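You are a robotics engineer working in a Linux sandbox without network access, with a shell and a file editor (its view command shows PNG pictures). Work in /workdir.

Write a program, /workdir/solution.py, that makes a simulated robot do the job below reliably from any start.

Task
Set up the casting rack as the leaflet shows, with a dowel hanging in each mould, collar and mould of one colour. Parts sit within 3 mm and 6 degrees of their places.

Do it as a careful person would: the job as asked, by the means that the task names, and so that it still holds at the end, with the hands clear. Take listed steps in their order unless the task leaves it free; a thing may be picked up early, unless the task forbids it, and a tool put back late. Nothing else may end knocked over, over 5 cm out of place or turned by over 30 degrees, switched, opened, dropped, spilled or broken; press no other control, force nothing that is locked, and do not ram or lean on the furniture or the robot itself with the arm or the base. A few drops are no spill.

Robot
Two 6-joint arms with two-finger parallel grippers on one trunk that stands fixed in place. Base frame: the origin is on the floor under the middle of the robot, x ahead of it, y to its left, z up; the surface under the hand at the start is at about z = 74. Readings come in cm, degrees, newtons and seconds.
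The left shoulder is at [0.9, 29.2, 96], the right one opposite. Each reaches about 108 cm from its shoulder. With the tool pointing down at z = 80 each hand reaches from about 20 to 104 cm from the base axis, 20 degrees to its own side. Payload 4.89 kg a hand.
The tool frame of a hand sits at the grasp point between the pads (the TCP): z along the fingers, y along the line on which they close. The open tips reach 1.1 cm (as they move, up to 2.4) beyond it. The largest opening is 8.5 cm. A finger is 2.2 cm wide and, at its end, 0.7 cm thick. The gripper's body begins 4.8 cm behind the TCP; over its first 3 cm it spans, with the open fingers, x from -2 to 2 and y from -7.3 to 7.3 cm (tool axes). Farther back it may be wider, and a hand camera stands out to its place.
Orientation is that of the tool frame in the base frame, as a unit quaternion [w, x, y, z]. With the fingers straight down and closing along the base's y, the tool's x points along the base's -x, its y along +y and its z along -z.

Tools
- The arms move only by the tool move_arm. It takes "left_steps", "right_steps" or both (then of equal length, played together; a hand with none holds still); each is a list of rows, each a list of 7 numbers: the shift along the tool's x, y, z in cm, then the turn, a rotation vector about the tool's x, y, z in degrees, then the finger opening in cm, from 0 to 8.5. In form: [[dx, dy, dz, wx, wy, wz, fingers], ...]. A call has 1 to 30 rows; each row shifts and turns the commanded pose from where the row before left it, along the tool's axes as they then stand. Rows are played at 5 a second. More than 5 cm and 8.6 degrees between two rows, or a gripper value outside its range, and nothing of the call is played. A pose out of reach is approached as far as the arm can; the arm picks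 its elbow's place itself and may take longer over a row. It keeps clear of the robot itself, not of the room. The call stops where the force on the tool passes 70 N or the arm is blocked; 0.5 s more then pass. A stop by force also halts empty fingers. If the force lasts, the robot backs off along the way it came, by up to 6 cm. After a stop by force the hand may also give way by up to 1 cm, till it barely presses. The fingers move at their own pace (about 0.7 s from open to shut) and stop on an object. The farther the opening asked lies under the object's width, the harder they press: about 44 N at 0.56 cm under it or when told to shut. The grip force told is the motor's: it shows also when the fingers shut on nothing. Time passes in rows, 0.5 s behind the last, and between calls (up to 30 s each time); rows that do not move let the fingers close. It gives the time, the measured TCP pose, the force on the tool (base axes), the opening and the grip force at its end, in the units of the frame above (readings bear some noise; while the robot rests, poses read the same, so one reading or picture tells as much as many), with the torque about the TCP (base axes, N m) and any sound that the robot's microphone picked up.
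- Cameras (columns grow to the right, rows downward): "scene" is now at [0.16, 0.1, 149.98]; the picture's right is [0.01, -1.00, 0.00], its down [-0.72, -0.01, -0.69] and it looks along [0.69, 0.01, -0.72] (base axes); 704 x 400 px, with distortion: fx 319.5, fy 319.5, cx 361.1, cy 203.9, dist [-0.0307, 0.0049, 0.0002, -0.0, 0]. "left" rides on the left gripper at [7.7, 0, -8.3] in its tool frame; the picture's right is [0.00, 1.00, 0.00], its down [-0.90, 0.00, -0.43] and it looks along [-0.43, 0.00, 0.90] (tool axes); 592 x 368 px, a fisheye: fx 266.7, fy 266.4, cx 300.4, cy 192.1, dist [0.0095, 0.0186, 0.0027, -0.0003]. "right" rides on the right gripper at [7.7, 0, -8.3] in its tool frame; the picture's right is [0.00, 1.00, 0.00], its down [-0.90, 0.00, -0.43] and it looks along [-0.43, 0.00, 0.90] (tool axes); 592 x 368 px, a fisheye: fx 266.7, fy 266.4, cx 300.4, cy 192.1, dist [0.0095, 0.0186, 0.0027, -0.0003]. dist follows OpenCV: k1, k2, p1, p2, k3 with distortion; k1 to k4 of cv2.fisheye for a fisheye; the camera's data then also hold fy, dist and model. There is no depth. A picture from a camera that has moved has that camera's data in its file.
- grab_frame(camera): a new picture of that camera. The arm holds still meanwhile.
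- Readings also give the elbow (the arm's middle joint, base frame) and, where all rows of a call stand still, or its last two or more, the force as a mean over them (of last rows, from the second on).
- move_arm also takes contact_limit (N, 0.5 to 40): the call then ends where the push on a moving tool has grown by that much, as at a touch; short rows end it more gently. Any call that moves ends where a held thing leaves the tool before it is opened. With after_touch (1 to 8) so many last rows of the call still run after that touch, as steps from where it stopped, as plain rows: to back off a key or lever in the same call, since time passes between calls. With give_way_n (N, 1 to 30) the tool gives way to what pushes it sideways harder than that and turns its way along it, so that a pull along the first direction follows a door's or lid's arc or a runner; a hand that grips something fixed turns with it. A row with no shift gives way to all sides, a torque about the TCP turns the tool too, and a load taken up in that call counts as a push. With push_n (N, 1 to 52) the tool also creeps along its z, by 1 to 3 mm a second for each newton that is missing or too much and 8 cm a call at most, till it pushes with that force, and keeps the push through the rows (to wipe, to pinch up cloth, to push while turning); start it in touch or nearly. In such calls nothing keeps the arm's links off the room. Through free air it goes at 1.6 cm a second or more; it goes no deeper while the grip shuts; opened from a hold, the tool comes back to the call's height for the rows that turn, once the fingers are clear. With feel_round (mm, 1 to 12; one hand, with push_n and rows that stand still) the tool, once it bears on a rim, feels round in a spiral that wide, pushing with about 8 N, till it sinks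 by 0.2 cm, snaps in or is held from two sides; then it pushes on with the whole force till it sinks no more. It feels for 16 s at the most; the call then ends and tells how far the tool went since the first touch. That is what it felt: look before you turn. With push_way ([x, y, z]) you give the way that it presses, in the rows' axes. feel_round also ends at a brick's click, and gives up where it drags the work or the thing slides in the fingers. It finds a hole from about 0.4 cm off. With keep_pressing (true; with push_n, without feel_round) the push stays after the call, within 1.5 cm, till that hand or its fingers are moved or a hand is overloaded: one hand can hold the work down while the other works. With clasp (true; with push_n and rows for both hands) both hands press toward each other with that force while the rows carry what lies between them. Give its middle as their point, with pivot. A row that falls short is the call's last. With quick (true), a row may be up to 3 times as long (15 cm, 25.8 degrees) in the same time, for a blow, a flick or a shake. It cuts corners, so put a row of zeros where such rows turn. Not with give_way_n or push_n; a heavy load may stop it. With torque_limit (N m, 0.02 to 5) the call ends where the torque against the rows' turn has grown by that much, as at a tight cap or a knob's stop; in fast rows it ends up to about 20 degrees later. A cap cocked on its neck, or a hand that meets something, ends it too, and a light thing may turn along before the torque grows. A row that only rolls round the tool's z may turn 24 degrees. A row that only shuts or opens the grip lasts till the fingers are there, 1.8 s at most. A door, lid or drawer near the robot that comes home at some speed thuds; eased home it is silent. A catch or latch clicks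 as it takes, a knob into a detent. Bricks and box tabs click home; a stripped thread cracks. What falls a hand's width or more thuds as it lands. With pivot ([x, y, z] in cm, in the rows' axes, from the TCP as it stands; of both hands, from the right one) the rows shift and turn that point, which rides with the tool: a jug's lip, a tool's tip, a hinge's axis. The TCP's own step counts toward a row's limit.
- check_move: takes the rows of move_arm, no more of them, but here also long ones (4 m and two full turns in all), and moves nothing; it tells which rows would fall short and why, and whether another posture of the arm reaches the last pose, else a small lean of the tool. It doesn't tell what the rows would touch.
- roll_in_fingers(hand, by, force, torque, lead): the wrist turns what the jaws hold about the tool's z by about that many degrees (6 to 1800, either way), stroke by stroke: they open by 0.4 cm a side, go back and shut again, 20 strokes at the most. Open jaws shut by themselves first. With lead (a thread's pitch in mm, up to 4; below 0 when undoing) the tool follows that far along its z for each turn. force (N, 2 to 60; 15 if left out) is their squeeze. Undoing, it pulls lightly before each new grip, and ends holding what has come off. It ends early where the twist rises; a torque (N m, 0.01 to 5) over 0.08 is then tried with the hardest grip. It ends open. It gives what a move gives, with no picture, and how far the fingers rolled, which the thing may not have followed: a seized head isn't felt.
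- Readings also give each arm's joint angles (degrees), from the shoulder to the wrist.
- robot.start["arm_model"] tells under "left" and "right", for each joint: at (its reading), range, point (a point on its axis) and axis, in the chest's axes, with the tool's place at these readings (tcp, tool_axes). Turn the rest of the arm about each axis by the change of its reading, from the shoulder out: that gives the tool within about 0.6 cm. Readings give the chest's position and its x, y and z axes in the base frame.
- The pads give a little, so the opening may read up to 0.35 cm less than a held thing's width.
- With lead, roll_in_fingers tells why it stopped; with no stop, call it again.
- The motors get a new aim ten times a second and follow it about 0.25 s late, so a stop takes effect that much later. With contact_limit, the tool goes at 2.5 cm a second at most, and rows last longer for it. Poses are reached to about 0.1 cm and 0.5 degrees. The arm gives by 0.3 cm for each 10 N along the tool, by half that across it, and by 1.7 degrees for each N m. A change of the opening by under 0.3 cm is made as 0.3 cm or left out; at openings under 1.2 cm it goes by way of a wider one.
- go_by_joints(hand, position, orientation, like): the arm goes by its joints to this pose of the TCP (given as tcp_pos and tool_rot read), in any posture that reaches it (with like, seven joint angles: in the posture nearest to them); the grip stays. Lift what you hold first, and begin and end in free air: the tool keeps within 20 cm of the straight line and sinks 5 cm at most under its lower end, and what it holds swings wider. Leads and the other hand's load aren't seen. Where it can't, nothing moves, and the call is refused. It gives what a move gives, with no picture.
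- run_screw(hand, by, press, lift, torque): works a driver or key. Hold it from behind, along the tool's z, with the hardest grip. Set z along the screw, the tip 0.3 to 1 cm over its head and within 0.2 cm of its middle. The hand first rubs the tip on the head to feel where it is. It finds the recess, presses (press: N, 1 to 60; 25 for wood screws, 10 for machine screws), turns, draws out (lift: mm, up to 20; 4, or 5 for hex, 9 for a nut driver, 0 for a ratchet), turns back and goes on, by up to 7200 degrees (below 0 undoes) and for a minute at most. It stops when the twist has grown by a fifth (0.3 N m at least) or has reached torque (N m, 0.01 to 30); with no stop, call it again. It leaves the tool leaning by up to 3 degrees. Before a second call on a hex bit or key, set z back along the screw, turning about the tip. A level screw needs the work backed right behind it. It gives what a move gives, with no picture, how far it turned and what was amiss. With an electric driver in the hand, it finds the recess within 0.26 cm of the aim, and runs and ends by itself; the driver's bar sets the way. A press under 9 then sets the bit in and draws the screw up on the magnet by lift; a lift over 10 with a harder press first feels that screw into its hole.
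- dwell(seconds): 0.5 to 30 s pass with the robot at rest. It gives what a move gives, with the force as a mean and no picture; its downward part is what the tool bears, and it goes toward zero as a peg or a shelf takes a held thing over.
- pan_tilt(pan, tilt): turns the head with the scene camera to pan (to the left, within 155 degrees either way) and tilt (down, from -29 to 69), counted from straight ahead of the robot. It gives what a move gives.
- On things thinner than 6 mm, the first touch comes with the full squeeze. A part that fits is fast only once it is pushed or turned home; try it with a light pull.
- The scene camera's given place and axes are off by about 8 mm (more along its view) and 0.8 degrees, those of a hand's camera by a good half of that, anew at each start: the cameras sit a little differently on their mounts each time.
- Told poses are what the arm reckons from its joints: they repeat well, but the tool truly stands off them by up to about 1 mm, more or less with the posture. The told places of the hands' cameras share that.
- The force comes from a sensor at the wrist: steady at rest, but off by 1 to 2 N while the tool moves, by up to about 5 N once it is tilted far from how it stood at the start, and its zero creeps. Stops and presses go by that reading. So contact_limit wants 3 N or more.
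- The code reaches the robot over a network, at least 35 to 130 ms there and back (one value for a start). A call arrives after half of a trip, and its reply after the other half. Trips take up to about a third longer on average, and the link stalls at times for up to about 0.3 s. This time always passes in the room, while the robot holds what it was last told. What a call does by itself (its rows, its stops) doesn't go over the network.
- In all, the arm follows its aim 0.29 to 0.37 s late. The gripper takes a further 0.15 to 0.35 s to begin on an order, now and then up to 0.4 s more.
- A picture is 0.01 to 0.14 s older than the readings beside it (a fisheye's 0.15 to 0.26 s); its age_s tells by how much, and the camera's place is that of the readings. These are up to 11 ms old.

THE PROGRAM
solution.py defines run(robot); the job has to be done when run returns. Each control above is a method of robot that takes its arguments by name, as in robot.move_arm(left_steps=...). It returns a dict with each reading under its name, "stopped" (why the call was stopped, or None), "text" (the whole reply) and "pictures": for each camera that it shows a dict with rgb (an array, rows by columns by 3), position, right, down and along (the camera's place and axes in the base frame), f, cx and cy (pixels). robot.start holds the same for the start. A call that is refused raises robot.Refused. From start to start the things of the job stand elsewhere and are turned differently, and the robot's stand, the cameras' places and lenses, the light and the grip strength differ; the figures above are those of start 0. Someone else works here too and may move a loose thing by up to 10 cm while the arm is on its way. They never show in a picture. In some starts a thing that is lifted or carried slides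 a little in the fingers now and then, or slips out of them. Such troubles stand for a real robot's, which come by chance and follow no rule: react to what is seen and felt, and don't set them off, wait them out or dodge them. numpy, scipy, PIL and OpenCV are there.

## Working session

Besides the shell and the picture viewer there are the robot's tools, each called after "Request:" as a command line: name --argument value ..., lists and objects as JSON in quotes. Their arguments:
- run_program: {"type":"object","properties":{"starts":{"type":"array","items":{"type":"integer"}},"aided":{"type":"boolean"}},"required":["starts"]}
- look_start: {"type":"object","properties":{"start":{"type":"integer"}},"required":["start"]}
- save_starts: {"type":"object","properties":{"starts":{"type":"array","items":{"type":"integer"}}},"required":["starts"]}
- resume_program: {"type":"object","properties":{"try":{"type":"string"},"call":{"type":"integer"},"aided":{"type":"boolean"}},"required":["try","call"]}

Start 0 reads:
t: 0.0
left_tcp_pos: [59.56, 6.11, 102.16]
left_tool_rot: [0.0, -0.001, 1.0, 0.0]
left_force: [0.0, 0.0, 0.0]
left_moment: [0.0, 0.0, 0.0]
left_grip_width: 8.52
left_finger_force: 0.1
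left_joint angles: [21.9, 20.7, 0.0, 83.1, 103.9, 90.0, 21.9]
left_elbow: [19.68, 35.8, 135.79]
right_tcp_pos: [58.42, -41.82, 100.47]
right_tool_rot: [0.0, -0.001, 1.0, 0.001]
right_force: [0.0, 0.0, 0.0]
right_moment: [0.0, 0.0, 0.0]
right_grip_width: 8.52
right_finger_force: 0.1
right_joint angles: [-14.7, 5.2, 0.0, 105.1, 110.4, 89.9, -14.8]
right_elbow: [10.01, -42.29, 138.28]
chest position: [0.01, -0.0, 96.0]
chest axes: [[1.0, 0.0004, 0.0], [-0.0004, 1.0, 0.0], [0.0, 0.0, 1.0]]
head pan, tilt: [0.7, 46.2]
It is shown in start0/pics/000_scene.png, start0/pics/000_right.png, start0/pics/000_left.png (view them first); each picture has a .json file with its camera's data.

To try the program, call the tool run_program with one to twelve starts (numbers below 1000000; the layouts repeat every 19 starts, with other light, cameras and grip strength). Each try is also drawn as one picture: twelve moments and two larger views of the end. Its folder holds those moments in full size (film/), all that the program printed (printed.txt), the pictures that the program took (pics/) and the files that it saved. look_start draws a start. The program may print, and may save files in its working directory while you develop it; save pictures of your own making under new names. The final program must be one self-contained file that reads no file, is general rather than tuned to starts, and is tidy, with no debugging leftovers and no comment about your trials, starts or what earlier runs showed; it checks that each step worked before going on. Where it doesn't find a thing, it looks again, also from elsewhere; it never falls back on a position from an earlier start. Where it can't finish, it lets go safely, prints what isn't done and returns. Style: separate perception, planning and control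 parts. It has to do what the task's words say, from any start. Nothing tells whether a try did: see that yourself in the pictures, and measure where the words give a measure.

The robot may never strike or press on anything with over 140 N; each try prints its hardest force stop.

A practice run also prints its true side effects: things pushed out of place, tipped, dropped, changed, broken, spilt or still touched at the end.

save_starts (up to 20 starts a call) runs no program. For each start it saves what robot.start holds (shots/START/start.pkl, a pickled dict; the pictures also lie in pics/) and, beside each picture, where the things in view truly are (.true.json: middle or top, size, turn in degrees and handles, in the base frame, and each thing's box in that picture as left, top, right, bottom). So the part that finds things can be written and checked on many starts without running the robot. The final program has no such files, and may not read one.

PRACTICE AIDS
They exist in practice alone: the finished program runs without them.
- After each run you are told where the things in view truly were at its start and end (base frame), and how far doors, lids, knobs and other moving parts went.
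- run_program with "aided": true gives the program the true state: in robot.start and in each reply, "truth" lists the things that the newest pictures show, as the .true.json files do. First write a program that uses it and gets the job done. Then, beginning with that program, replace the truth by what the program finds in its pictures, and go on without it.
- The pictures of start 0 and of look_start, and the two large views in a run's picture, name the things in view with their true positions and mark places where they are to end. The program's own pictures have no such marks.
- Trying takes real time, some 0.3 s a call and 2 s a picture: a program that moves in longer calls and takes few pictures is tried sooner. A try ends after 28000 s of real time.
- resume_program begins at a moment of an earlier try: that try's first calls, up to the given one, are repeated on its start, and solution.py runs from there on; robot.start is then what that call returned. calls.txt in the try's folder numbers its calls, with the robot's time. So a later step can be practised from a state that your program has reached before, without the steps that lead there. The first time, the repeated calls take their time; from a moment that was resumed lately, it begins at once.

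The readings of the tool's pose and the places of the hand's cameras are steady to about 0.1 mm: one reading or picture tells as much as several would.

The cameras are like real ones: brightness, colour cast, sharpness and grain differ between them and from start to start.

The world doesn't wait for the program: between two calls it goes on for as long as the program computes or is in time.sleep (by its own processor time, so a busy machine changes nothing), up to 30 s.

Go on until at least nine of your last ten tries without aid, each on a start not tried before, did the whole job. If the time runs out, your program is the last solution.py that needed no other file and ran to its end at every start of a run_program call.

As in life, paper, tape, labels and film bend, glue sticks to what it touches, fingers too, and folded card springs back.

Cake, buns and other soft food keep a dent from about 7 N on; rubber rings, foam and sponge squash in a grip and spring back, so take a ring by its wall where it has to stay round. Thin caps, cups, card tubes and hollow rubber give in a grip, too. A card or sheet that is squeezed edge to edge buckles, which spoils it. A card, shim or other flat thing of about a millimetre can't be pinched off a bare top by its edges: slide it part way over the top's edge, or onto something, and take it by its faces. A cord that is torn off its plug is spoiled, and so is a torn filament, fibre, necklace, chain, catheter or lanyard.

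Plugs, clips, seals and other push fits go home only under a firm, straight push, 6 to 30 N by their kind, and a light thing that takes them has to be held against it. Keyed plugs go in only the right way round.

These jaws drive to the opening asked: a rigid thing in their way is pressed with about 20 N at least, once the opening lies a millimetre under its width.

```bash
cd /workdir; ls -laR . | head -50; cat start0/pics/*.json; nproc; free -g; python3 -c "import cv2, scipy, numpy; print(cv2.__version__, scipy.__version__, numpy.__version__)"
```

```text
.:
total 16
drwxr-xr-x  4 agent agent 4096 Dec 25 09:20 .
drwxr-xr-x 22 root  root  4096 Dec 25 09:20 ..
drwxr-xr-x  2 agent agent 4096 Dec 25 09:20 pics
drwxr-xr-x  3 agent agent 4096 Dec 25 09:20 start0

./pics:
total 8
drwxr-xr-x 2 agent agent 4096 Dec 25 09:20 .
drwxr-xr-x 4 agent agent 4096 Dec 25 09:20 ..

./start0:
total 12
drwxr-xr-x 3 agent agent 4096 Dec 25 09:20 .
drwxr-xr-x 4 agent agent 4096 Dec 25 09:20 ..
drwxr-xr-x 2 agent agent 4096 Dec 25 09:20 pics

./start0/pics:
total 1060
drwxr-xr-x 2 agent agent   4096 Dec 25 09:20 .
drwxr-xr-x 3 agent agent   4096 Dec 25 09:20 ..
-rw-r--r-- 1 agent agent    270 Jan  1  1970 000_left.json
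-rw-r--r-- 1 agent agent 332835 Jan  1  1970 000_left.png
-rw-r--r-- 1 agent agent    266 Jan  1  1970 000_right.json
-rw-r--r-- 1 agent agent 321078 Jan  1  1970 000_right.png
-rw-r--r-- 1 agent agent    269 Jan  1  1970 000_scene.json
-rw-r--r-- 1 agent agent 402274 Jan  1  1970 000_scene.png
{"position": [51.87, 6.17, 110.52], "right": [-0.0001, 1.0, -0.0002], "down": [0.9032, 0.0002, 0.4291], "along": [0.4291, -0.0001, -0.9032], "f": 266.7, "cx": 300.4, "cy": 192.1, "fy": 266.4, "dist": [0.0095, 0.0186, 0.0027, -0.0003], "model": "fisheye", "age_s": 0.202}{"position": [50.69, -41.89, 108.86], "right": [-0.0014, 1.0, 0.0017], "down": [0.9029, 0.0005, 0.43], "along": [0.43, 0.0021, -0.9029], "f": 266.7, "cx": 300.4, "cy": 192.1, "fy": 266.4, "dist": [0.0095, 0.0186, 0.0027, -0.0003], "model": "fisheye", "age_s": 0.204}{"position": [0.16, 0.1, 149.98], "right": [0.0119, -0.9999, 0.0], "down": [-0.7215, -0.0086, -0.6923], "along": [0.6923, 0.0082, -0.7216], "f": 319.5, "cx": 361.1, "cy": 203.9, "fy": 319.5, "dist": [-0.0307, 0.0049, 0.0002, -0.0, 0], "model": "radial", "age_s": 0.033}2
               total        used        free      shared  buff/cache   available
Mem:               3           0           3           0           0           3
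Swap:              0           0           0
4.12.0 1.16.1 2.3.5
```

View /workdir/start0/pics/000_scene.png

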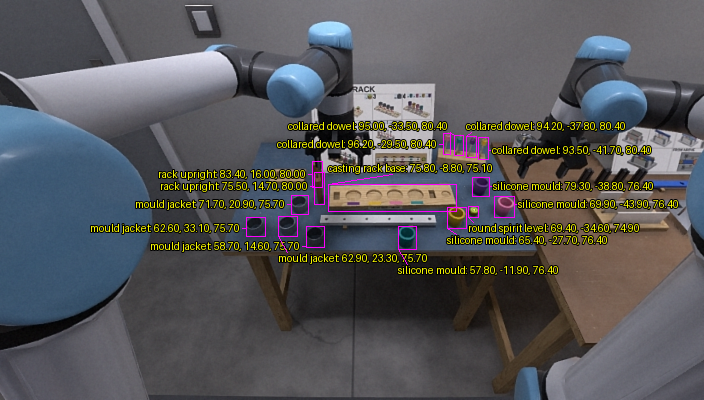

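View /workdir/start0/pics/000_right.png

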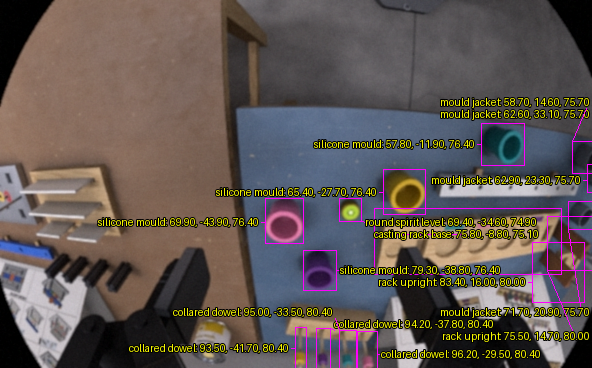

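View /workdir/start0/pics/000_left.png

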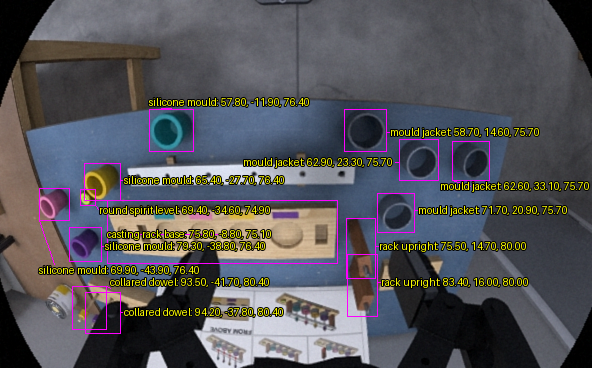

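Request:
save_starts --starts '[0,1,2,3,4,5,6,7,8,9,10,11,12,13,14,15,16,17,18]'

```text
shots/0: start.pkl, pics/000_scene.true.json, pics/000_right.true.json, pics/000_left.true.json
shots/1: start.pkl, pics/000_scene.true.json, pics/000_right.true.json, pics/000_left.true.json
shots/2: start.pkl, pics/000_scene.true.json, pics/000_right.true.json, pics/000_left.true.json
shots/3: start.pkl, pics/000_scene.true.json, pics/000_right.true.json, pics/000_left.true.json
shots/4: start.pkl, pics/000_scene.true.json, pics/000_right.true.json, pics/000_left.true.json
shots/5: start.pkl, pics/000_scene.true.json, pics/000_right.true.json, pics/000_left.true.json
shots/6: start.pkl, pics/000_scene.true.json, pics/000_right.true.json, pics/000_left.true.json
shots/7: start.pkl, pics/000_scene.true.json, pics/000_right.true.json, pics/000_left.true.json
shots/8: start.pkl, pics/000_scene.true.json, pics/000_right.true.json, pics/000_left.true.json
shots/9: start.pkl, pics/000_scene.true.json, pics/000_right.true.json, pics/000_left.true.json
shots/10: start.pkl, pics/000_scene.true.json, pics/000_right.true.json, pics/000_left.true.json
shots/11: start.pkl, pics/000_scene.true.json, pics/000_right.true.json, pics/000_left.true.json
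shots/12: start.pkl, pics/000_scene.true.json, pics/000_right.true.json, pics/000_left.true.json
shots/13: start.pkl, pics/000_scene.true.json, pics/000_right.true.json, pics/000_left.true.json
shots/14: start.pkl, pics/000_scene.true.json, pics/000_right.true.json, pics/000_left.true.json
shots/15: start.pkl, pics/000_scene.true.json, pics/000_right.true.json, pics/000_left.true.json
shots/16: start.pkl, pics/000_scene.true.json, pics/000_right.true.json, pics/000_left.true.json
shots/17: start.pkl, pics/000_scene.true.json, pics/000_right.true.json, pics/000_left.true.json
shots/18: start.pkl, pics/000_scene.true.json, pics/000_right.true.json, pics/000_left.true.json
```

Request:
look_start --start 1

```text
t: 0.0
left_tcp_pos: [57.33, 22.85, 101.75]
left_tool_rot: [0.0, 0.0, 1.0, -0.001]
left_force: [0.0, 0.0, 0.0]
left_moment: [0.0, 0.0, 0.0]
left_grip_width: 8.52
left_finger_force: 0.1
left_joint angles: [6.3, 7.9, 0.0, 100.1, 108.0, 89.9, 6.3]
left_elbow: [11.68, 40.69, 138.09]
right_tcp_pos: [60.37, -31.07, 101.26]
right_tool_rot: [0.0, 0.0, 1.0, 0.0]
right_force: [0.0, 0.0, 0.0]
right_moment: [0.0, 0.0, 0.0]
right_grip_width: 8.52
right_finger_force: 0.0
right_joint angles: [-2.6, 9.0, 0.0, 99.6, 108.6, 90.0, -2.6]
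right_elbow: [12.71, -41.62, 138.0]
chest position: [-0.01, 0.01, 96.0]
chest axes: [[1.0, 0.0, 0.0], [0.0, 1.0, 0.0], [0.0, 0.0, 1.0]]
head pan, tilt: [7.7, 44.1]
pictures: runs/002_start1/pics/000_scene.png, runs/002_start1/pics/000_right.png, runs/002_start1/pics/000_left.png
```

```bash
cd /workdir; ls shots/0 shots/0/pics; cat shots/0/pics/000_scene.true.json; echo; python3 -c "
import pickle
d=pickle.load(open('shots/0/start.pkl','rb'))
for k,v in d.items():
    if k=='pictures':
        for c,p in v.items(): print(c,{a:(b if a!='rgb' else b.shape) for a,b in p.items()})
    else: print(k,repr(v))
"
```

```text
shots/0:
pics
start.pkl

shots/0/pics:
000_left.json
000_left.png
000_left.true.json
000_right.json
000_right.png
000_right.true.json
000_scene.json
000_scene.png
000_scene.true.json
{"time_s": 0.0, "things": [{"name": "casting rack base", "centre": [75.8, -8.8, 75.1], "size": [40.6, 9.6, 2.2], "yaw": -89.0, "tilt": 0, "foot_top_z": [74.0, 76.2], "box": [328, 184, 456, 211]}, {"name": "round spirit level", "centre": [69.4, -34.6, 74.9], "size": [2.8, 2.8, 1.8], "yaw": 159.0, "tilt": 0, "foot_top_z": [74.0, 75.8], "box": [468, 206, 478, 217]}, {"name": "mould jacket", "centre": [71.7, 20.9, 75.7], "size": [4.9, 4.9, 3.5], "yaw": 26.0, "tilt": 0, "foot_top_z": [74.0, 77.5], "box": [291, 195, 308, 214]}, {"name": "silicone mould", "centre": [79.3, -38.8, 76.4], "size": [4.7, 4.7, 4.8], "yaw": -175.0, "tilt": 0, "foot_top_z": [74.0, 78.8], "box": [472, 177, 489, 196]}, {"name": "collared dowel", "centre": [94.2, -37.8, 80.4], "size": [1.8, 1.8, 11.8], "yaw": 77.0, "tilt": 2, "foot_top_z": [74.5, 86.3], "box": [466, 136, 476, 157]}, {"name": "mould jacket", "centre": [62.6, 33.1, 75.7], "size": [4.9, 4.9, 3.5], "yaw": -4.0, "tilt": 0, "foot_top_z": [74.0, 77.5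], "box": [246, 217, 265, 236]}, {"name": "silicone mould", "centre": [65.4, -27.7, 76.4], "size": [4.7, 4.7, 4.8], "yaw": -34.0, "tilt": 0, "foot_top_z": [74.0, 78.8], "box": [447, 207, 466, 228]}, {"name": "collared dowel", "centre": [93.5, -41.7, 80.4], "size": [1.8, 1.8, 11.8], "yaw": 77.0, "tilt": 2, "foot_top_z": [74.5, 86.3], "box": [478, 137, 488, 159]}, {"name": "mould jacket", "centre": [58.7, 14.6, 75.7], "size": [4.9, 4.9, 3.5], "yaw": 39.0, "tilt": 0, "foot_top_z": [74.0, 77.5], "box": [306, 226, 324, 247]}, {"name": "silicone mould", "centre": [69.9, -43.9, 76.4], "size": [4.7, 4.7, 4.8], "yaw": 109.0, "tilt": 0, "foot_top_z": [74.0, 78.8], "box": [494, 196, 514, 217]}, {"name": "collared dowel", "centre": [96.2, -29.5, 80.4], "size": [1.8, 1.8, 11.8], "yaw": 77.0, "tilt": 2, "foot_top_z": [74.5, 86.3], "box": [443, 133, 450, 154]}, {"name": "mould jacket", "centre": [62.9, 23.3, 75.7], "size": [4.9, 4.9, 3.5], "yaw": 38.0, "tilt": 0, "foot_top_z": [74.0, 77.5], "box": [278, 216, 297, 236]}, {"name": "silicone mould", "centre": [57.8, -11.9, 76.4], "size": [4.7, 4.7, 4.8], "yaw": 102.0, "tilt": 0, "foot_top_z": [74.0, 78.8], "box": [398, 226, 416, 249]}, {"name": "collared dowel", "centre": [95.0, -33.5, 80.4], "size": [1.8, 1.8, 11.8], "yaw": 77.0, "tilt": 1, "foot_top_z": [74.5, 86.3], "box": [454, 135, 463, 155]}, {"name": "rack upright", "centre": [83.4, 16.0, 80.0], "size": [1.8, 3.6, 12.0], "yaw": -98.0, "tilt": 0, "foot_top_z": [74.0, 86.0], "box": [312, 161, 322, 187]}, {"name": "rack upright", "centre": [75.5, 14.7, 80.0], "size": [1.8, 3.6, 12.0], "yaw": -77.0, "tilt": 0, "foot_top_z": [74.0, 86.0], "box": [314, 172, 324, 204]}]}
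stopped None
text 't: 0.0\nleft_tcp_pos: [59.56, 6.11, 102.16]\nleft_tool_rot: [0.0, -0.001, 1.0, 0.0]\nleft_force: [0.0, 0.0, 0.0]\nleft_moment: [0.0, 0.0, 0.0]\nleft_grip_width: 8.52\nleft_finger_force: 0.1\nleft_joint angles: [21.9, 20.7, 0.0, 83.1, 103.9, 90.0, 21.9]\nleft_elbow: [19.68, 35.8, 135.79]\nright_tcp_pos: [58.42, -41.82, 100.47]\nright_tool_rot: [0.0, -0.001, 1.0, 0.001]\nright_force: [0.0, 0.0, 0.0]\nright_moment: [0.0, 0.0, 0.0]\nright_grip_width: 8.52\nright_finger_force: 0.1\nright_joint angles: [-14.7, 5.2, 0.0, 105.1, 110.4, 89.9, -14.8]\nright_elbow: [10.01, -42.29, 138.28]\nchest position: [0.01, -0.0, 96.0]\nchest axes: [[1.0, 0.0004, 0.0], [-0.0004, 1.0, 0.0], [0.0, 0.0, 1.0]]\nhead pan, tilt: [0.7, 46.2]'
t 0.0
left_tcp_pos [59.56, 6.11, 102.16]
left_tool_rot [0.0, -0.001, 1.0, 0.0]
left_force [0.0, 0.0, 0.0]
left_moment [0.0, 0.0, 0.0]
left_grip_width 8.52
left_finger_force 0.1
left_joint angles [21.9, 20.7, 0.0, 83.1, 103.9, 90.0, 21.9]
left_elbow [19.68, 35.8, 135.79]
right_tcp_pos [58.42, -41.82, 100.47]
right_tool_rot [0.0, -0.001, 1.0, 0.001]
right_force [0.0, 0.0, 0.0]
right_moment [0.0, 0.0, 0.0]
right_grip_width 8.52
right_finger_force 0.1
right_joint angles [-14.7, 5.2, 0.0, 105.1, 110.4, 89.9, -14.8]
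right_elbow [10.01, -42.29, 138.28]
chest position [0.01, -0.0, 96.0]
chest axes [[1.0, 0.0004, 0.0], [-0.0004, 1.0, 0.0], [0.0, 0.0, 1.0]]
head pan, tilt [0.7, 46.2]
scene {'position': array([1.6000e-01, 1.0000e-01, 1.4998e+02]), 'right': array([ 0.0119, -0.9999,  0.    ]), 'down': array([-0.7215, -0.0086, -0.6923]), 'along': array([ 0.6923,  0.0082, -0.7216]), 'f': 319.5, 'cx': 361.1, 'cy': 203.9, 'fy': 319.5, 'dist': array([-0.0307,  0.0049,  0.0002, -0.    ,  0.    ]), 'model': 'radial', 'age_s': 0.033, 'rgb': (400, 704, 3)}
right {'position': array([ 50.69, -41.89, 108.86]), 'right': array([-0.0014,  1.    ,  0.0017]), 'down': array([9.029e-01, 5.000e-04, 4.300e-01]), 'along': array([ 0.43  ,  0.0021, -0.9029]), 'f': 266.7, 'cx': 300.4, 'cy': 192.1, 'fy': 266.4, 'dist': array([ 0.0095,  0.0186,  0.0027, -0.0003]), 'model': 'fisheye', 'age_s': 0.204, 'rgb': (368, 592, 3)}
left {'position': array([ 51.87,   6.17, 110.52]), 'right': array([-1.e-04,  1.e+00, -2.e-04]), 'down': array([9.032e-01, 2.000e-04, 4.291e-01]), 'along': array([ 4.291e-01, -1.000e-04, -9.032e-01]), 'f': 266.7, 'cx': 300.4, 'cy': 192.1, 'fy': 266.4, 'dist': array([ 0.0095,  0.0186,  0.0027, -0.0003]), 'model': 'fisheye', 'age_s': 0.202, 'rgb': (368, 592, 3)}
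arm_model {'left': {'at': [21.85, 20.7, 0.0, 83.14, 103.85, 89.99, 21.9], 'range': [[-170.0, 170.0], [-95.0, 112.0], [0.0, 0.0], [2.0, 164.0], [-66.0, 273.0], [-170.0, 170.0], [-175.0, 175.0]], 'point': [[6.0, 42.0, 0.0], [0.86, 29.19, 0.0], [0.86, 29.19, 0.0], [19.68, 35.76, 39.76], [55.01, 21.59, 30.38], [50.28, 9.8, 30.38], [59.56, 6.08, 20.38]], 'axis': [[0.0, 0.0, -1.0], [0.3722, 0.9281, 0.0], [0.0, 0.0, 0.0], [0.3722, 0.9281, 0.0], [-0.3722, -0.9281, 0.0], [0.9281, -0.3722, 0.0002], [-0.0001, 0.0003, 1.0]], 'slides': [False, False, False, False, False, False, False], 'tcp': [59.57, 6.07, 6.18], 'tool_axes': [[-1.0, -0.0008, -0.0001], [-0.0008, 1.0, -0.0003], [0.0001, -0.0003, -1.0]]}, 'right': {'at': [-14.69, 5.25, 0.0, 105.14, 110.4, 89.89, -14.78], 'range': [[-170.0, 170.0], [-95.0, 112.0], [0.0, 0.0], [2.0, 164.0], [-66.0, 273.0], [-170.0, 170.0], [-175.0, 175.0]], 'point': [[6.0, -42.0, 0.0], [9.5, -28.65, 0.0], [9.5, -28.65, 0.0], [9.94, -42.31, 42.32], [45.48, -51.63, 28.67], [48.7, -39.34, 28.67], [58.38, -41.86, 18.67]], 'axis': [[0.0, 0.0, 1.0], [0.2536, 0.9673, 0.0], [0.0, 0.0, 0.0], [0.2536, 0.9673, 0.0], [-0.2536, -0.9673, 0.0], [-0.9673, 0.2536, -0.0002], [0.0007, 0.0018, -1.0]], 'slides': [False, False, False, False, False, False, False], 'tcp': [58.39, -41.83, 4.46], 'tool_axes': [[-1.0, -0.0016, -0.0007], [-0.0016, 1.0, 0.0018], [0.0007, 0.0018, -1.0]]}}
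```

View /workdir/runs/002_start1/pics/000_scene.png

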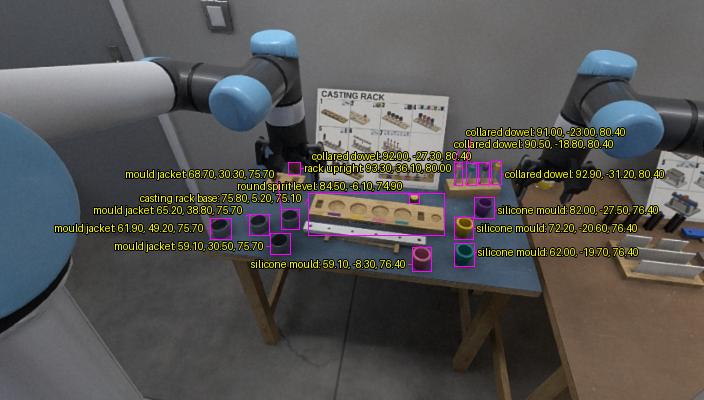

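```bash
cd /workdir; mkdir -p v; cat > mont.py <<'E'
import cv2, numpy as np, sys
ims=[]
for s in range(19):
    im=cv2.imread(f'shots/{s}/pics/000_scene.png')[60:300,170:570]
    cv2.putText(im,str(s),(5,20),0,0.7,(0,255,255),2)
    ims.append(im)
ims.append(ims[0]*0)
cv2.imwrite('v/m.png',np.vstack([np.hstack(ims[i*4:i*4+4]) for i in range(5)]))
im=cv2.imread('shots/1/pics/000_scene.png')[80:280,200:520]
cv2.imwrite('v/a.png',cv2.resize(im,None,fx=4,fy=4,interpolation=cv2.INTER_CUBIC))
E
python3 mont.py
python3 - <<'E'
import json,glob
for s in range(19):
    th={}
    for c in ['scene','left','right']:
        for t in json.load(open(f'/workdir/shots/{s}/pics/000_{c}.true.json'))['things']:
            th[(t['name'],tuple(t['centre']))]=t
    print('--',s)
    for n in sorted(set(k[0] for k in th)):
        print('  ',n,[(t['centre'][0],t['centre'][1],t['yaw']) if n in('casting rack base','rack upright') or 'bar' in n else (t['centre'][0],t['centre'][1]) for k,t in th.items() if k[0]==n], set((tuple(t['size']),tuple(t['foot_top_z'])) for k,t in th.items() if k[0]==n) if s<2 or n=='casting rack base' else '')
E
```

```text
-- 0
   casting rack base [(75.8, -8.8, -89.0)] {((40.6, 9.6, 2.2), (74.0, 76.2))}
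   collared dowel [(94.2, -37.8), (93.5, -41.7), (96.2, -29.5), (95.0, -33.5)] {((1.8, 1.8, 11.8), (74.5, 86.3))}
   mould jacket [(71.7, 20.9), (62.6, 33.1), (58.7, 14.6), (62.9, 23.3)] {((4.9, 4.9, 3.5), (74.0, 77.5))}
   rack upright [(83.4, 16.0, -98.0), (75.5, 14.7, -77.0)] {((1.8, 3.6, 12.0), (74.0, 86.0))}
   round spirit level [(69.4, -34.6)] {((2.8, 2.8, 1.8), (74.0, 75.8))}
   silicone mould [(79.3, -38.8), (65.4, -27.7), (69.9, -43.9), (57.8, -11.9)] {((4.7, 4.7, 4.8), (74.0, 78.8))}
-- 1
   casting rack base [(75.8, 5.2, -91.0)] {((40.6, 9.6, 2.2), (74.0, 76.2))}
   collared dowel [(92.0, -27.3), (92.9, -31.2), (90.5, -18.8), (91.0, -23.0)] {((1.8, 1.8, 11.8), (74.5, 86.3))}
   mould jacket [(61.9, 49.2), (68.7, 30.3), (59.1, 30.5), (65.2, 38.8)] {((4.9, 4.9, 3.5), (74.0, 77.5))}
   rack upright [(94.4, 41.8, 80.0), (93.3, 36.1, 146.0)] {((1.8, 3.6, 12.0), (74.0, 86.0))}
   round spirit level [(84.5, -6.1)] {((2.8, 2.8, 1.8), (74.0, 75.8))}
   silicone mould [(82.0, -27.5), (72.2, -20.6), (59.1, -8.3), (62.0, -19.7)] {((4.7, 4.7, 4.8), (74.0, 78.8))}
-- 2
   casting rack base [(65.3, 13.1, -91.0)] {((40.6, 9.6, 2.2), (74.0, 76.2))}
   collared dowel [(76.3, -25.2), (74.0, -28.5), (81.5, -18.4), (78.8, -21.6)] 
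   mould jacket [(54.5, 42.7), (54.9, 52.0), (68.9, 53.1), (52.0, 33.4)] 
   rack upright [(89.0, 52.1, 142.0), (75.1, 29.4, 86.0)] 
   round spirit level [(49.4, -3.7)] 
   silicone mould [(62.3, -17.3), (64.2, -29.9), (52.0, -16.8), (74.7, 2.5)] 
-- 3
   casting rack base [(74.6, 5.6, -95.0)] {((40.6, 9.6, 2.2), (74.0, 76.2))}
   collared dowel [(85.8, -29.5), (85.4, -33.6), (87.2, -21.1), (86.3, -25.2)] 
   mould jacket [(53.9, 7.1), (62.9, 38.8), (72.9, 41.1), (89.0, 33.4)] 
   rack upright [(62.8, 31.5, -117.0), (89.5, 44.7, -87.0)] 
   round spirit level [(76.0, -25.2)] 
   silicone mould [(54.3, -16.7), (65.1, -25.7), (56.5, -31.1), (66.2, -33.4)] 
-- 4
   casting rack base [(65.6, 12.7, -88.0)] {((40.6, 9.6, 2.2), (74.0, 76.2))}
   collared dowel [(72.0, -26.5), (71.4, -30.5), (73.9, -18.1), (72.7, -22.2)] 
   mould jacket [(56.2, 55.9), (57.0, 44.4), (67.8, 41.3), (86.7, 44.7)] 
   rack upright [(74.7, 19.4, -146.0), (49.2, 34.7, -147.0)] 
   round spirit level [(75.5, 9.1)] 
   silicone mould [(61.4, -15.3), (90.5, -21.3), (57.0, -30.2), (83.2, -29.0)] 
-- 5
   casting rack base [(79.8, 14.3, -90.0)] {((40.6, 9.6, 2.2), (74.0, 76.2))}
   collared dowel [(87.3, -22.7), (86.3, -26.6), (90.0, -14.6), (88.4, -18.5)] 
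   mould jacket [(74.4, 48.6), (73.4, 40.7), (102.8, 43.3), (82.0, 45.3)] 
   rack upright [(102.0, 35.2, 34.0), (64.8, 34.1, 138.0)] 
   round spirit level [(74.7, -21.9)] 
   silicone mould [(66.1, -12.0), (78.0, -32.2), (65.0, -25.8), (76.2, -10.2)] 
-- 6
   casting rack base [(76.4, 2.0, -85.0)] {((40.6, 9.6, 2.2), (74.0, 76.2))}
   collared dowel [(80.6, -35.2), (80.9, -39.2), (80.6, -26.6), (80.4, -30.8)] 
   mould jacket [(71.0, 33.7), (60.8, 45.0), (92.0, 30.5), (50.3, 27.0)] 
   rack upright [(62.4, 28.5, 136.0), (60.9, 37.7, 143.0)] 
   round spirit level [(65.7, -42.6)] 
   silicone mould [(70.9, -32.8), (60.2, -21.2), (60.3, -33.8), (97.1, -30.7)] 
-- 7
   casting rack base [(69.2, 0.2, -91.0)] {((40.6, 9.6, 2.2), (74.0, 76.2))}
   collared dowel [(82.4, -32.1), (82.4, -36.1), (83.1, -23.6), (82.6, -27.7)] 
   mould jacket [(57.8, 36.8), (54.6, 24.8), (65.9, 26.3), (49.6, 33.7)] 
   rack upright [(86.0, 31.7, 58.0), (90.5, 39.9, 53.0)] 
   round spirit level [(93.9, -31.8)] 
   silicone mould [(49.2, -30.9), (66.6, -34.6), (56.2, -27.8), (66.5, -26.8)] 
-- 8
   casting rack base [(75.3, -0.2, -87.0)] {((40.6, 9.6, 2.2), (74.0, 76.2))}
   collared dowel [(86.6, -33.6), (86.8, -37.7), (86.7, -25.1), (86.4, -29.2)] 
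   mould jacket [(61.2, 24.8), (63.8, 36.3), (73.4, 25.4), (70.9, 41.2)] 
   rack upright [(100.6, 34.1, 157.0), (85.9, 22.5, 3.0)] 
   round spirit level [(85.2, -4.2)] 
   silicone mould [(72.4, -27.9), (70.2, -39.9), (60.5, -38.1), (98.3, -39.1)] 
-- 9
   casting rack base [(75.6, 5.7, -91.0)] {((40.6, 9.6, 2.2), (74.0, 76.2))}
   collared dowel [(85.8, -24.7), (85.9, -28.8), (86.0, -16.2), (85.7, -20.3)] 
   mould jacket [(58.9, 51.0), (65.4, 35.2), (72.5, 34.0), (65.1, 43.2)] 
   rack upright [(90.9, 51.9, 98.0), (85.4, 29.9, 117.0)] 
   round spirit level [(63.3, -17.7)] 
   silicone mould [(75.8, -26.6), (62.4, -27.1), (58.4, 15.2), (95.3, -17.2)] 
-- 10
   casting rack base [(72.1, 2.5, -95.0)] {((40.6, 9.6, 2.2), (74.0, 76.2))}
   collared dowel [(85.5, -35.0), (86.4, -38.9), (84.0, -26.6), (84.5, -30.7)] 
   mould jacket [(59.1, 38.6), (69.2, 42.0), (50.5, 20.3), (60.2, 28.3)] 
   rack upright [(68.7, 32.6, -101.0), (91.0, 30.4, -106.0)] 
   round spirit level [(64.0, -23.2)] 
   silicone mould [(72.5, -29.6), (53.4, -20.4), (58.5, -34.7), (71.9, -37.5)] 
-- 11
   casting rack base [(67.0, -3.9, -92.0)] {((40.6, 9.6, 2.2), (74.0, 76.2))}
   collared dowel [(80.0, -40.2), (81.3, -44.0), (77.8, -31.9), (78.6, -36.0)] 
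   mould jacket [(46.9, 1.3), (65.4, 35.4), (53.0, 26.8), (63.9, 21.7)] 
   rack upright [(57.5, 20.5, 107.0), (91.6, 23.3, 169.0)] 
   round spirit level [(57.6, -45.9)] 
   silicone mould [(47.4, -35.2), (56.0, -27.5), (57.9, -39.0), (66.1, -40.4)] 
-- 12
   casting rack base [(66.0, 2.3, -86.0)] {((40.6, 9.6, 2.2), (74.0, 76.2))}
   collared dowel [(76.7, -34.2), (76.9, -38.3), (76.8, -25.7), (76.5, -29.9)] 
   mould jacket [(63.9, 30.0), (54.0, 33.7), (90.3, 38.8), (54.4, 24.4)] 
   rack upright [(65.5, 36.0, 102.0), (75.7, 18.0, -40.0)] 
   round spirit level [(47.0, -7.2)] 
   silicone mould [(66.7, -33.9), (54.1, -31.5), (91.3, -31.4), (69.3, -24.0)] 
-- 13
   casting rack base [(70.9, 6.3, -88.0)] {((40.6, 9.6, 2.2), (74.0, 76.2))}
   collared dowel [(73.2, -31.0), (72.4, -34.9), (75.3, -22.7), (74.0, -26.7)] 
   mould jacket [(59.4, 25.1), (85.5, 36.5), (66.0, 46.2), (56.3, 39.7)] 
   rack upright [(58.9, 32.7, 142.0), (90.9, 30.8, -72.0)] 
   round spirit level [(84.7, -33.6)] 
   silicone mould [(54.4, -16.6), (54.5, -34.5), (88.2, -26.2), (64.8, -21.9)] 
-- 14
   casting rack base [(78.3, 6.2, -92.0)] {((40.6, 9.6, 2.2), (74.0, 76.2))}
   collared dowel [(89.5, -29.5), (89.2, -33.5), (90.6, -21.0), (89.8, -25.1)] 
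   mould jacket [(64.0, 45.4), (59.6, 34.0), (74.1, 39.5), (84.8, 48.1)] 
   rack upright [(59.7, 22.4, -86.0), (100.3, 36.3, 168.0)] 
   round spirit level [(82.0, -32.7)] 
   silicone mould [(62.0, -11.7), (65.1, -23.0), (78.2, -22.6), (74.3, -30.4)] 
-- 15
   casting rack base [(75.6, 3.3, -88.0)] {((40.6, 9.6, 2.2), (74.0, 76.2))}
   collared dowel [(80.1, -30.3), (80.1, -34.4), (80.7, -21.8), (80.2, -26.0)] 
   mould jacket [(55.5, 26.4), (57.9, 34.5), (60.1, 43.1), (93.5, 34.1)] 
   rack upright [(66.3, 28.3, 92.0), (72.7, 38.2, 178.0)] 
   round spirit level [(53.3, 0.0)] 
   silicone mould [(55.0, -29.3), (87.6, -30.7), (62.2, -39.3), (68.6, -27.0)] 
-- 16
   casting rack base [(67.9, 2.8, -89.0)] {((40.6, 9.6, 2.2), (74.0, 76.2))}
   collared dowel [(74.8, -32.0), (75.4, -36.0), (74.1, -23.4), (74.2, -27.6)] 
   mould jacket [(53.5, 18.6), (52.2, 39.6), (54.9, 28.3), (84.6, 29.7)] 
   rack upright [(87.1, 41.4, -77.0), (66.9, 39.3, -34.0)] 
   round spirit level [(84.5, -41.0)] 
   silicone mould [(56.0, -38.1), (65.2, -26.4), (83.2, -30.3), (47.8, -9.0)] 
-- 17
   casting rack base [(80.8, 3.2, -88.0)] {((40.6, 9.6, 2.2), (74.0, 76.2))}
   collared dowel [(86.0, -32.8), (86.2, -36.8), (86.2, -24.2), (85.8, -28.4)] 
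   mould jacket [(67.4, 21.0), (70.6, 41.3), (97.0, 37.4), (76.3, 29.3)] 
   rack upright [(63.1, 29.9, -128.0), (64.4, 41.0, 154.0)] 
   round spirit level [(73.9, -20.8)] 
   silicone mould [(75.0, -40.9), (70.0, -27.0), (65.3, -35.8), (99.1, -32.1)] 
-- 18
   casting rack base [(76.5, 6.0, -90.0)] {((40.6, 9.6, 2.2), (74.0, 76.2))}
   collared dowel [(84.7, -29.5), (84.9, -33.5), (84.9, -20.9), (84.6, -25.1)] 
   mould jacket [(70.3, 32.5), (61.8, 36.2), (67.8, 47.3), (76.8, 46.4)] 
   rack upright [(79.5, 38.2, -64.0), (104.1, 38.1, -13.0)] 
   round spirit level [(84.4, -12.5)] 
   silicone mould [(94.4, -27.7), (77.1, -23.2), (66.5, -26.1), (65.8, -13.3)] 
```

View /workdir/v/m.png

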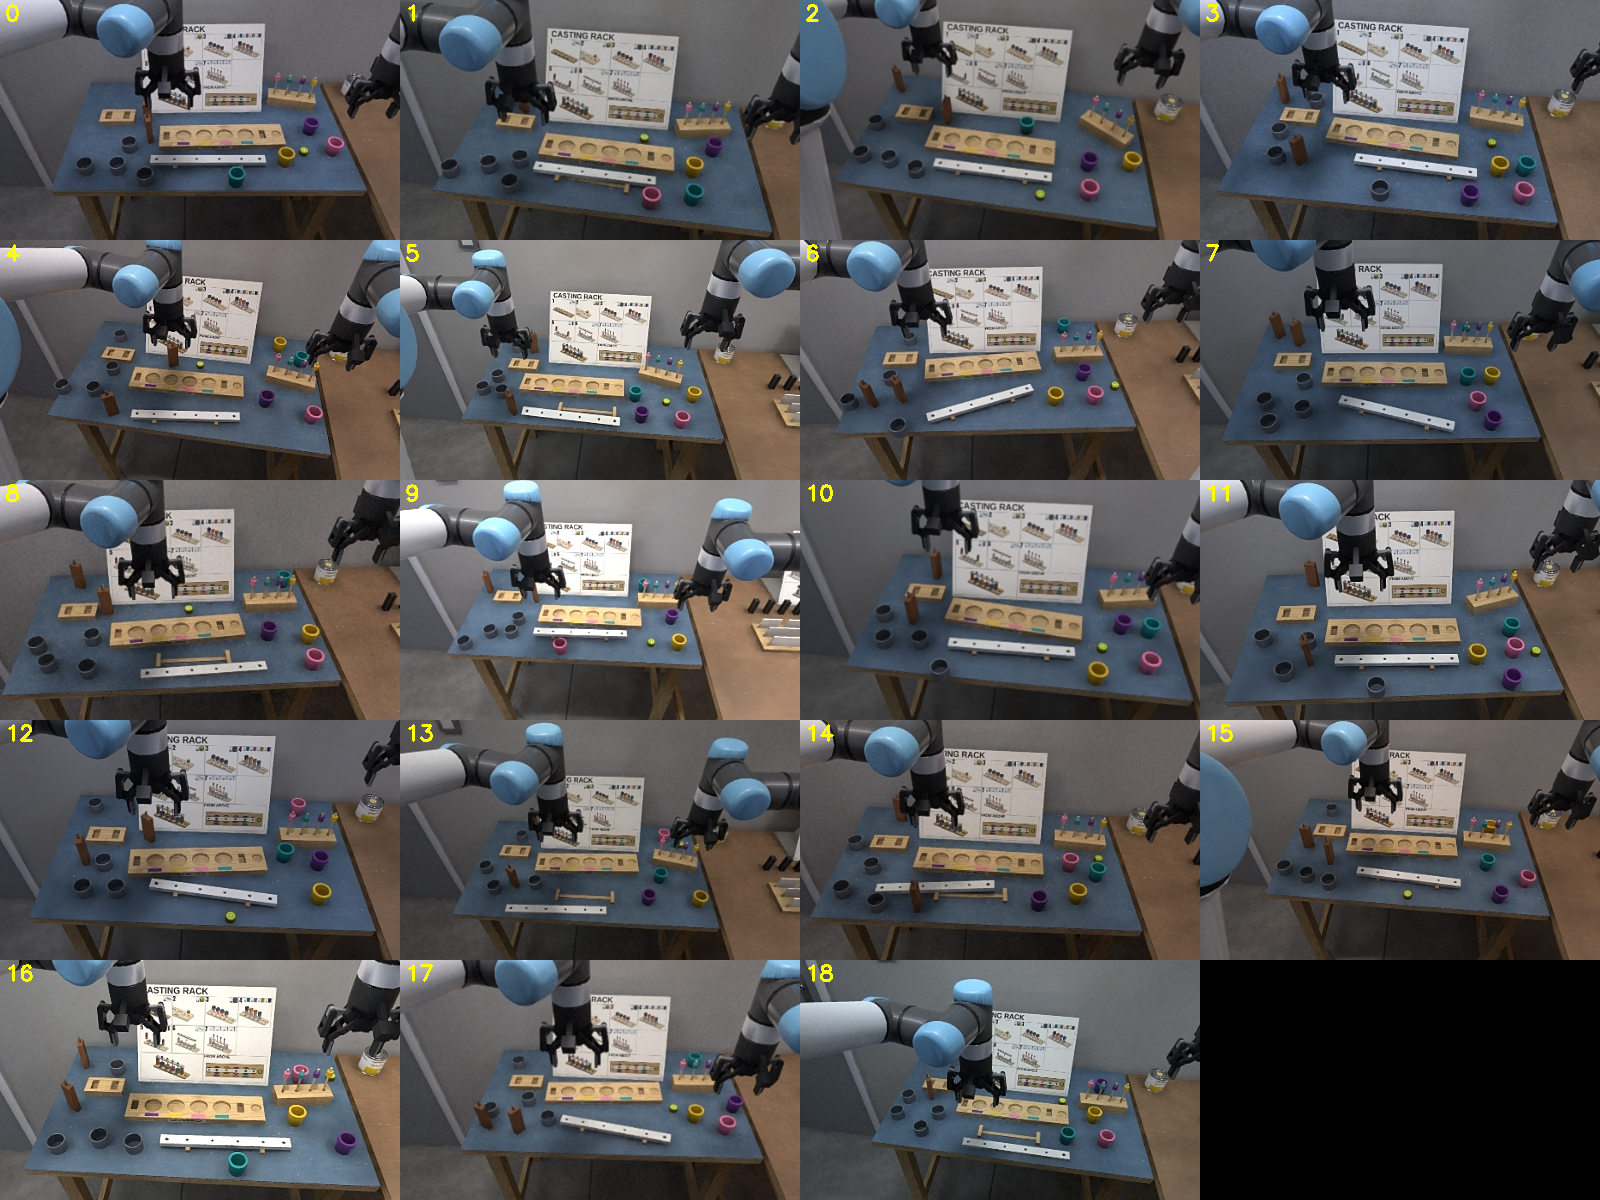

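View /workdir/v/a.png

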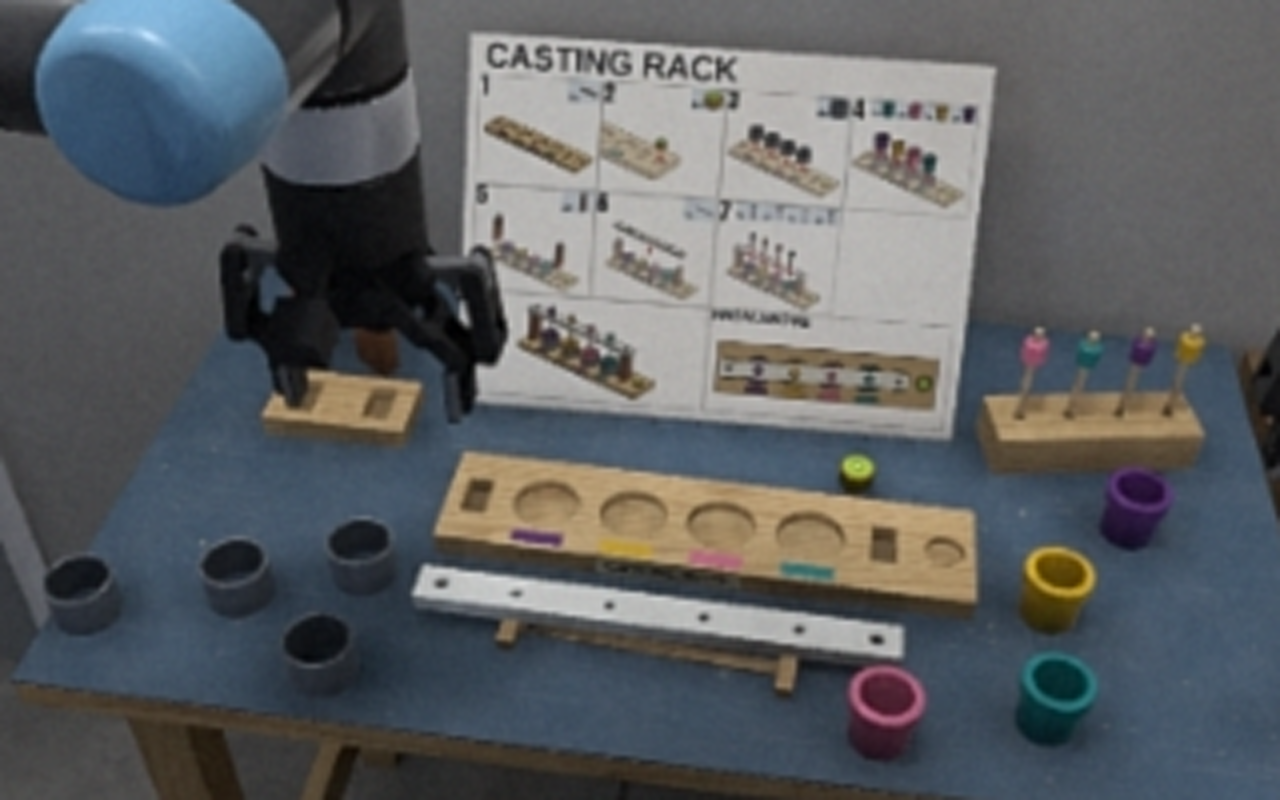

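```bash
cd /workdir; cat > solution.py <<'E'
import numpy as np, cv2, pickle
from scipy.spatial.transform import Rotation as Rot
def Rq(q): return Rot.from_quat([q[1],q[2],q[3],q[0]]).as_matrix()
DOWN=np.diag([-1.,1,-1])
def ori(yaw=0,pitch=0):
    return Rot.from_euler('z',yaw,degrees=True).as_matrix()@Rot.from_euler('y',-pitch,degrees=True).as_matrix()@DOWN
class B:
    def __init__(s,robot): s.r=robot; s.last=robot.start; s.n=0
    def pose(s,h): return np.array(s.last[h+'_tcp_pos']),Rq(s.last[h+'_tool_rot'])
    def go(s,h,p,R,g=8.5,**kw):
        p0,R0=s.pose(h); p=np.array(p,float)
        rv=Rot.from_matrix(R0.T@R).as_rotvec()
        n=int(max(1,np.ceil(np.linalg.norm(p-p0)/4),np.ceil(np.degrees(np.linalg.norm(rv))/8)))
        rows=[];Rc=R0
        for i in range(n):
            rows.append(list(Rc.T@(p-p0)/n)+list(np.degrees(rv)/n)+[g])
            Rc=Rc@Rot.from_rotvec(rv/n).as_matrix()
        rows=[[float(x) for x in r] for r in rows]
        s.last=s.r.move_arm(**{h+'_steps':rows},**kw)
        print('GO',h,p,'\n',s.last['text'],list(s.last['pictures'].keys()) if 'pictures' in s.last else None)
    def pic(s,c):
        r=s.r.grab_frame(camera=c)
        print('PIC',r['text'],r.keys())
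        pickle.dump(r,open(f'p{s.n}.pkl','wb')); s.n+=1
def run(robot):
    b=B(robot)
    print(robot.start.get('truth'))
    b.go('left',[70,10,105],ori(0,30)); b.pic('left')
    b.go('left',[82,5,103],ori(0,35)); b.pic('left')
    b.go('left',[84,12,101],ori(0,35)); b.pic('left')
    b.go('left',[84,-2,101],ori(0,35)); b.pic('left')
    b.go('left',[84,-2,91],ori(0,40)); b.pic('left')
    b.go('left',[84,12,91],ori(0,40)); b.pic('left')
    b.go('left',[74,5,92],ori(0,-10)); b.pic('left')
    b.go('left',[74,18,86],ori(0,-10)); b.pic('left')
    b.go('left',[74,-8,86],ori(0,-10)); b.pic('left')
    b.go('left',[62,5,86],ori(0,0)); b.pic('left')
    b.go('left',[62,35,86],ori(0,0)); b.pic('left')
    b.go('left',[85,36,94],ori(0,20)); b.pic('left')
    b.go('right',[86,-25,94],ori(0,20)); b.pic('right')
    b.go('right',[66,-22,90],ori(0,0)); b.pic('right')
    b.pic('scene')
E
```

```text
(no output)
```

Request:
run_program --starts '[1]' --aided true

```text
start 1: the program ran to its end; ended at 26 s after 29 calls; force stops 0; side effects: none; picture: runs/003_start1/film.png
truly, at the start (base frame, cm): casting rack base middle [75.8, 5.2, 75.1], turned -91.0 degrees; round spirit level middle [84.5, -6.1, 74.9], turned 84.0 degrees; mould jacket middle [61.9, 49.2, 75.7], turned 92.0 degrees; silicone mould middle [82.0, -27.5, 76.4], turned 124.0 degrees; collared dowel middle [92.0, -27.3, 80.4], turned 101.0 degrees; mould jacket middle [68.7, 30.3, 75.7], turned 72.0 degrees; silicone mould middle [72.2, -20.6, 76.4], turned 166.0 degrees; collared dowel middle [92.9, -31.2, 80.4], turned 101.0 degrees; mould jacket middle [59.1, 30.5, 75.7], turned 80.0 degrees; silicone mould middle [59.1, -8.3, 76.4], turned 77.0 degrees; collared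 dowel middle [90.5, -18.8, 80.4], turned 101.0 degrees; mould jacket middle [65.2, 38.8, 75.7], turned -159.0 degrees; silicone mould middle [62.0, -19.7, 76.4], turned 65.0 degrees; collared dowel middle [91.0, -23.0, 80.4], turned 101.0 degrees; rack upright middle [94.4, 41.8, 80.0], turned 80.0 degrees; rack upright middle [93.3, 36.1, 80.0], turned 146.0 degrees
truly, at the end (base frame, cm): casting rack base middle [75.8, 5.2, 75.1], turned -91.0 degrees; round spirit level middle [84.5, -6.1, 74.9], turned 84.0 degrees; mould jacket middle [61.9, 49.2, 75.7], turned 92.0 degrees; silicone mould middle [82.0, -27.5, 76.4], turned 124.0 degrees; collared dowel middle [92.0, -27.3, 80.4], turned 101.0 degrees; mould jacket middle [68.7, 30.3, 75.7], turned 72.0 degrees; silicone mould middle [72.2, -20.6, 76.4], turned 166.0 degrees; collared dowel middle [92.9, -31.2, 80.4], turned 101.0 degrees; mould jacket middle [59.1, 30.5, 75.7], turned 80.0 degrees; silicone mould middle [59.1, -8.3, 76.4], turned 77.0 degrees; collared dowel middle [90.5, -18.8, 80.4], turned 101.0 degrees; mould jacket middle [65.2, 38.8, 75.7], turned -159.0 degrees; silicone mould middle [62.0, -19.7, 76.4], turned 65.0 degrees; collared dowel middle [91.0, -23.0, 80.4], turned 101.0 degrees; rack upright middle [94.4, 41.8, 80.0], turned 80.0 degrees; rack upright middle [93.3, 36.1, 80.0], turned 146.0 degrees
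nger_force: 0.1
left_joint angles: [-5.9, 36.2, 0.0, 79.5, 135.4, 88.4, -5.5]
left_elbow: [31.01, 43.89, 130.31]
right_tcp_pos: [60.38, -31.08, 101.26]
right_tool_rot: [0.0, 0.0, 1.0, 0.0]
right_force: [-0.2, -0.2, 0.2]
right_moment: [0.02, -0.04, 0.0]
right_grip_width: 8.52
right_finger_force: 0.1
right_joint angles: [-2.6, 9.0, 0.0, 99.6, 108.6, 90.0, -2.6]
right_elbow: [12.71, -41.62, 138.0]
left joints allow a turn about the tool's z of: [170.0, -180.0]
chest position: [-0.01, 0.01, 96.0]
chest axes: [[1.0, 0.0, 0.0], [0.0, 1.0, 0.0], [0.0, 0.0, 1.0]]
head pan, tilt: [7.7, 44.1] []
PIC taken dict_keys(['stopped', 'text', 'taken', 'truth', 'pictures'])
GO right [ 86. -25.  94.] 
 t: 23.5
left_tcp_pos: [85.0, 36.0, 93.99]
left_tool_rot: [0.174, -0.001, 0.985, 0.004]
left_force: [-0.2, -1.0, -1.1]
left_moment: [0.09, -0.06, 0.01]
left_grip_width: 8.52
left_finger_force: 0.1
left_joint angles: [-5.9, 36.1, 0.0, 79.7, 135.7, 88.4, -5.5]
left_elbow: [31.0, 43.89, 130.41]
right_tcp_pos: [85.89, -24.98, 93.98]
right_tool_rot: [0.173, 0.001, 0.985, -0.001]
right_force: [0.4, -0.8, -0.1]
right_moment: [0.07, 0.02, 0.04]
right_grip_width: 8.52
right_finger_force: 0.0
right_joint angles: [2.9, 39.5, 0.0, 73.7, 133.1, 91.1, 2.9]
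right_elbow: [32.99, -39.89, 128.79]
right joints allow a turn about the tool's z of: [170.0, -170.0]
chest position: [0.0, 0.01, 96.0]
chest axes: [[1.0, 0.0001, -0.0001], [-0.0001, 1.0, 0.0], [0.0001, 0.0, 1.0]]
head pan, tilt: [7.7, 44.1] []
PIC taken dict_keys(['stopped', 'text', 'taken', 'truth', 'pictures'])
GO right [ 66. -22.  90.] 
 t: 25.5
left_tcp_pos: [85.0, 36.0, 93.99]
left_tool_rot: [0.174, -0.001, 0.985, 0.003]
left_force: [0.2, -1.1, -1.0]
left_moment: [0.11, -0.01, 0.01]
left_grip_width: 8.52
left_finger_force: 0.0
left_joint angles: [-5.9, 36.1, 0.0, 79.7, 135.6, 88.4, -5.5]
left_elbow: [31.0, 43.89, 130.41]
right_tcp_pos: [66.11, -22.02, 89.99]
right_tool_rot: [0.003, 0.0, 1.0, 0.001]
right_force: [0.8, -0.4, 0.6]
right_moment: [0.05, 0.12, 0.02]
right_grip_width: 8.52
right_finger_force: 0.0
right_joint angles: [6.1, 25.3, 0.0, 95.8, 121.5, 89.9, 6.1]
right_elbow: [24.02, -39.41, 134.41]
right joints allow a turn about the tool's z of: [170.0, -180.0]
chest position: [-0.02, 0.01, 96.0]
chest axes: [[1.0, 0.0, 0.0], [0.0, 1.0, 0.0], [0.0, 0.0, 1.0]]
head pan, tilt: [7.7, 44.1] []
PIC taken dict_keys(['stopped', 'text', 'taken', 'truth', 'pictures'])
PIC taken dict_keys(['stopped', 'text', 'taken', 'truth', 'pictures'])
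```

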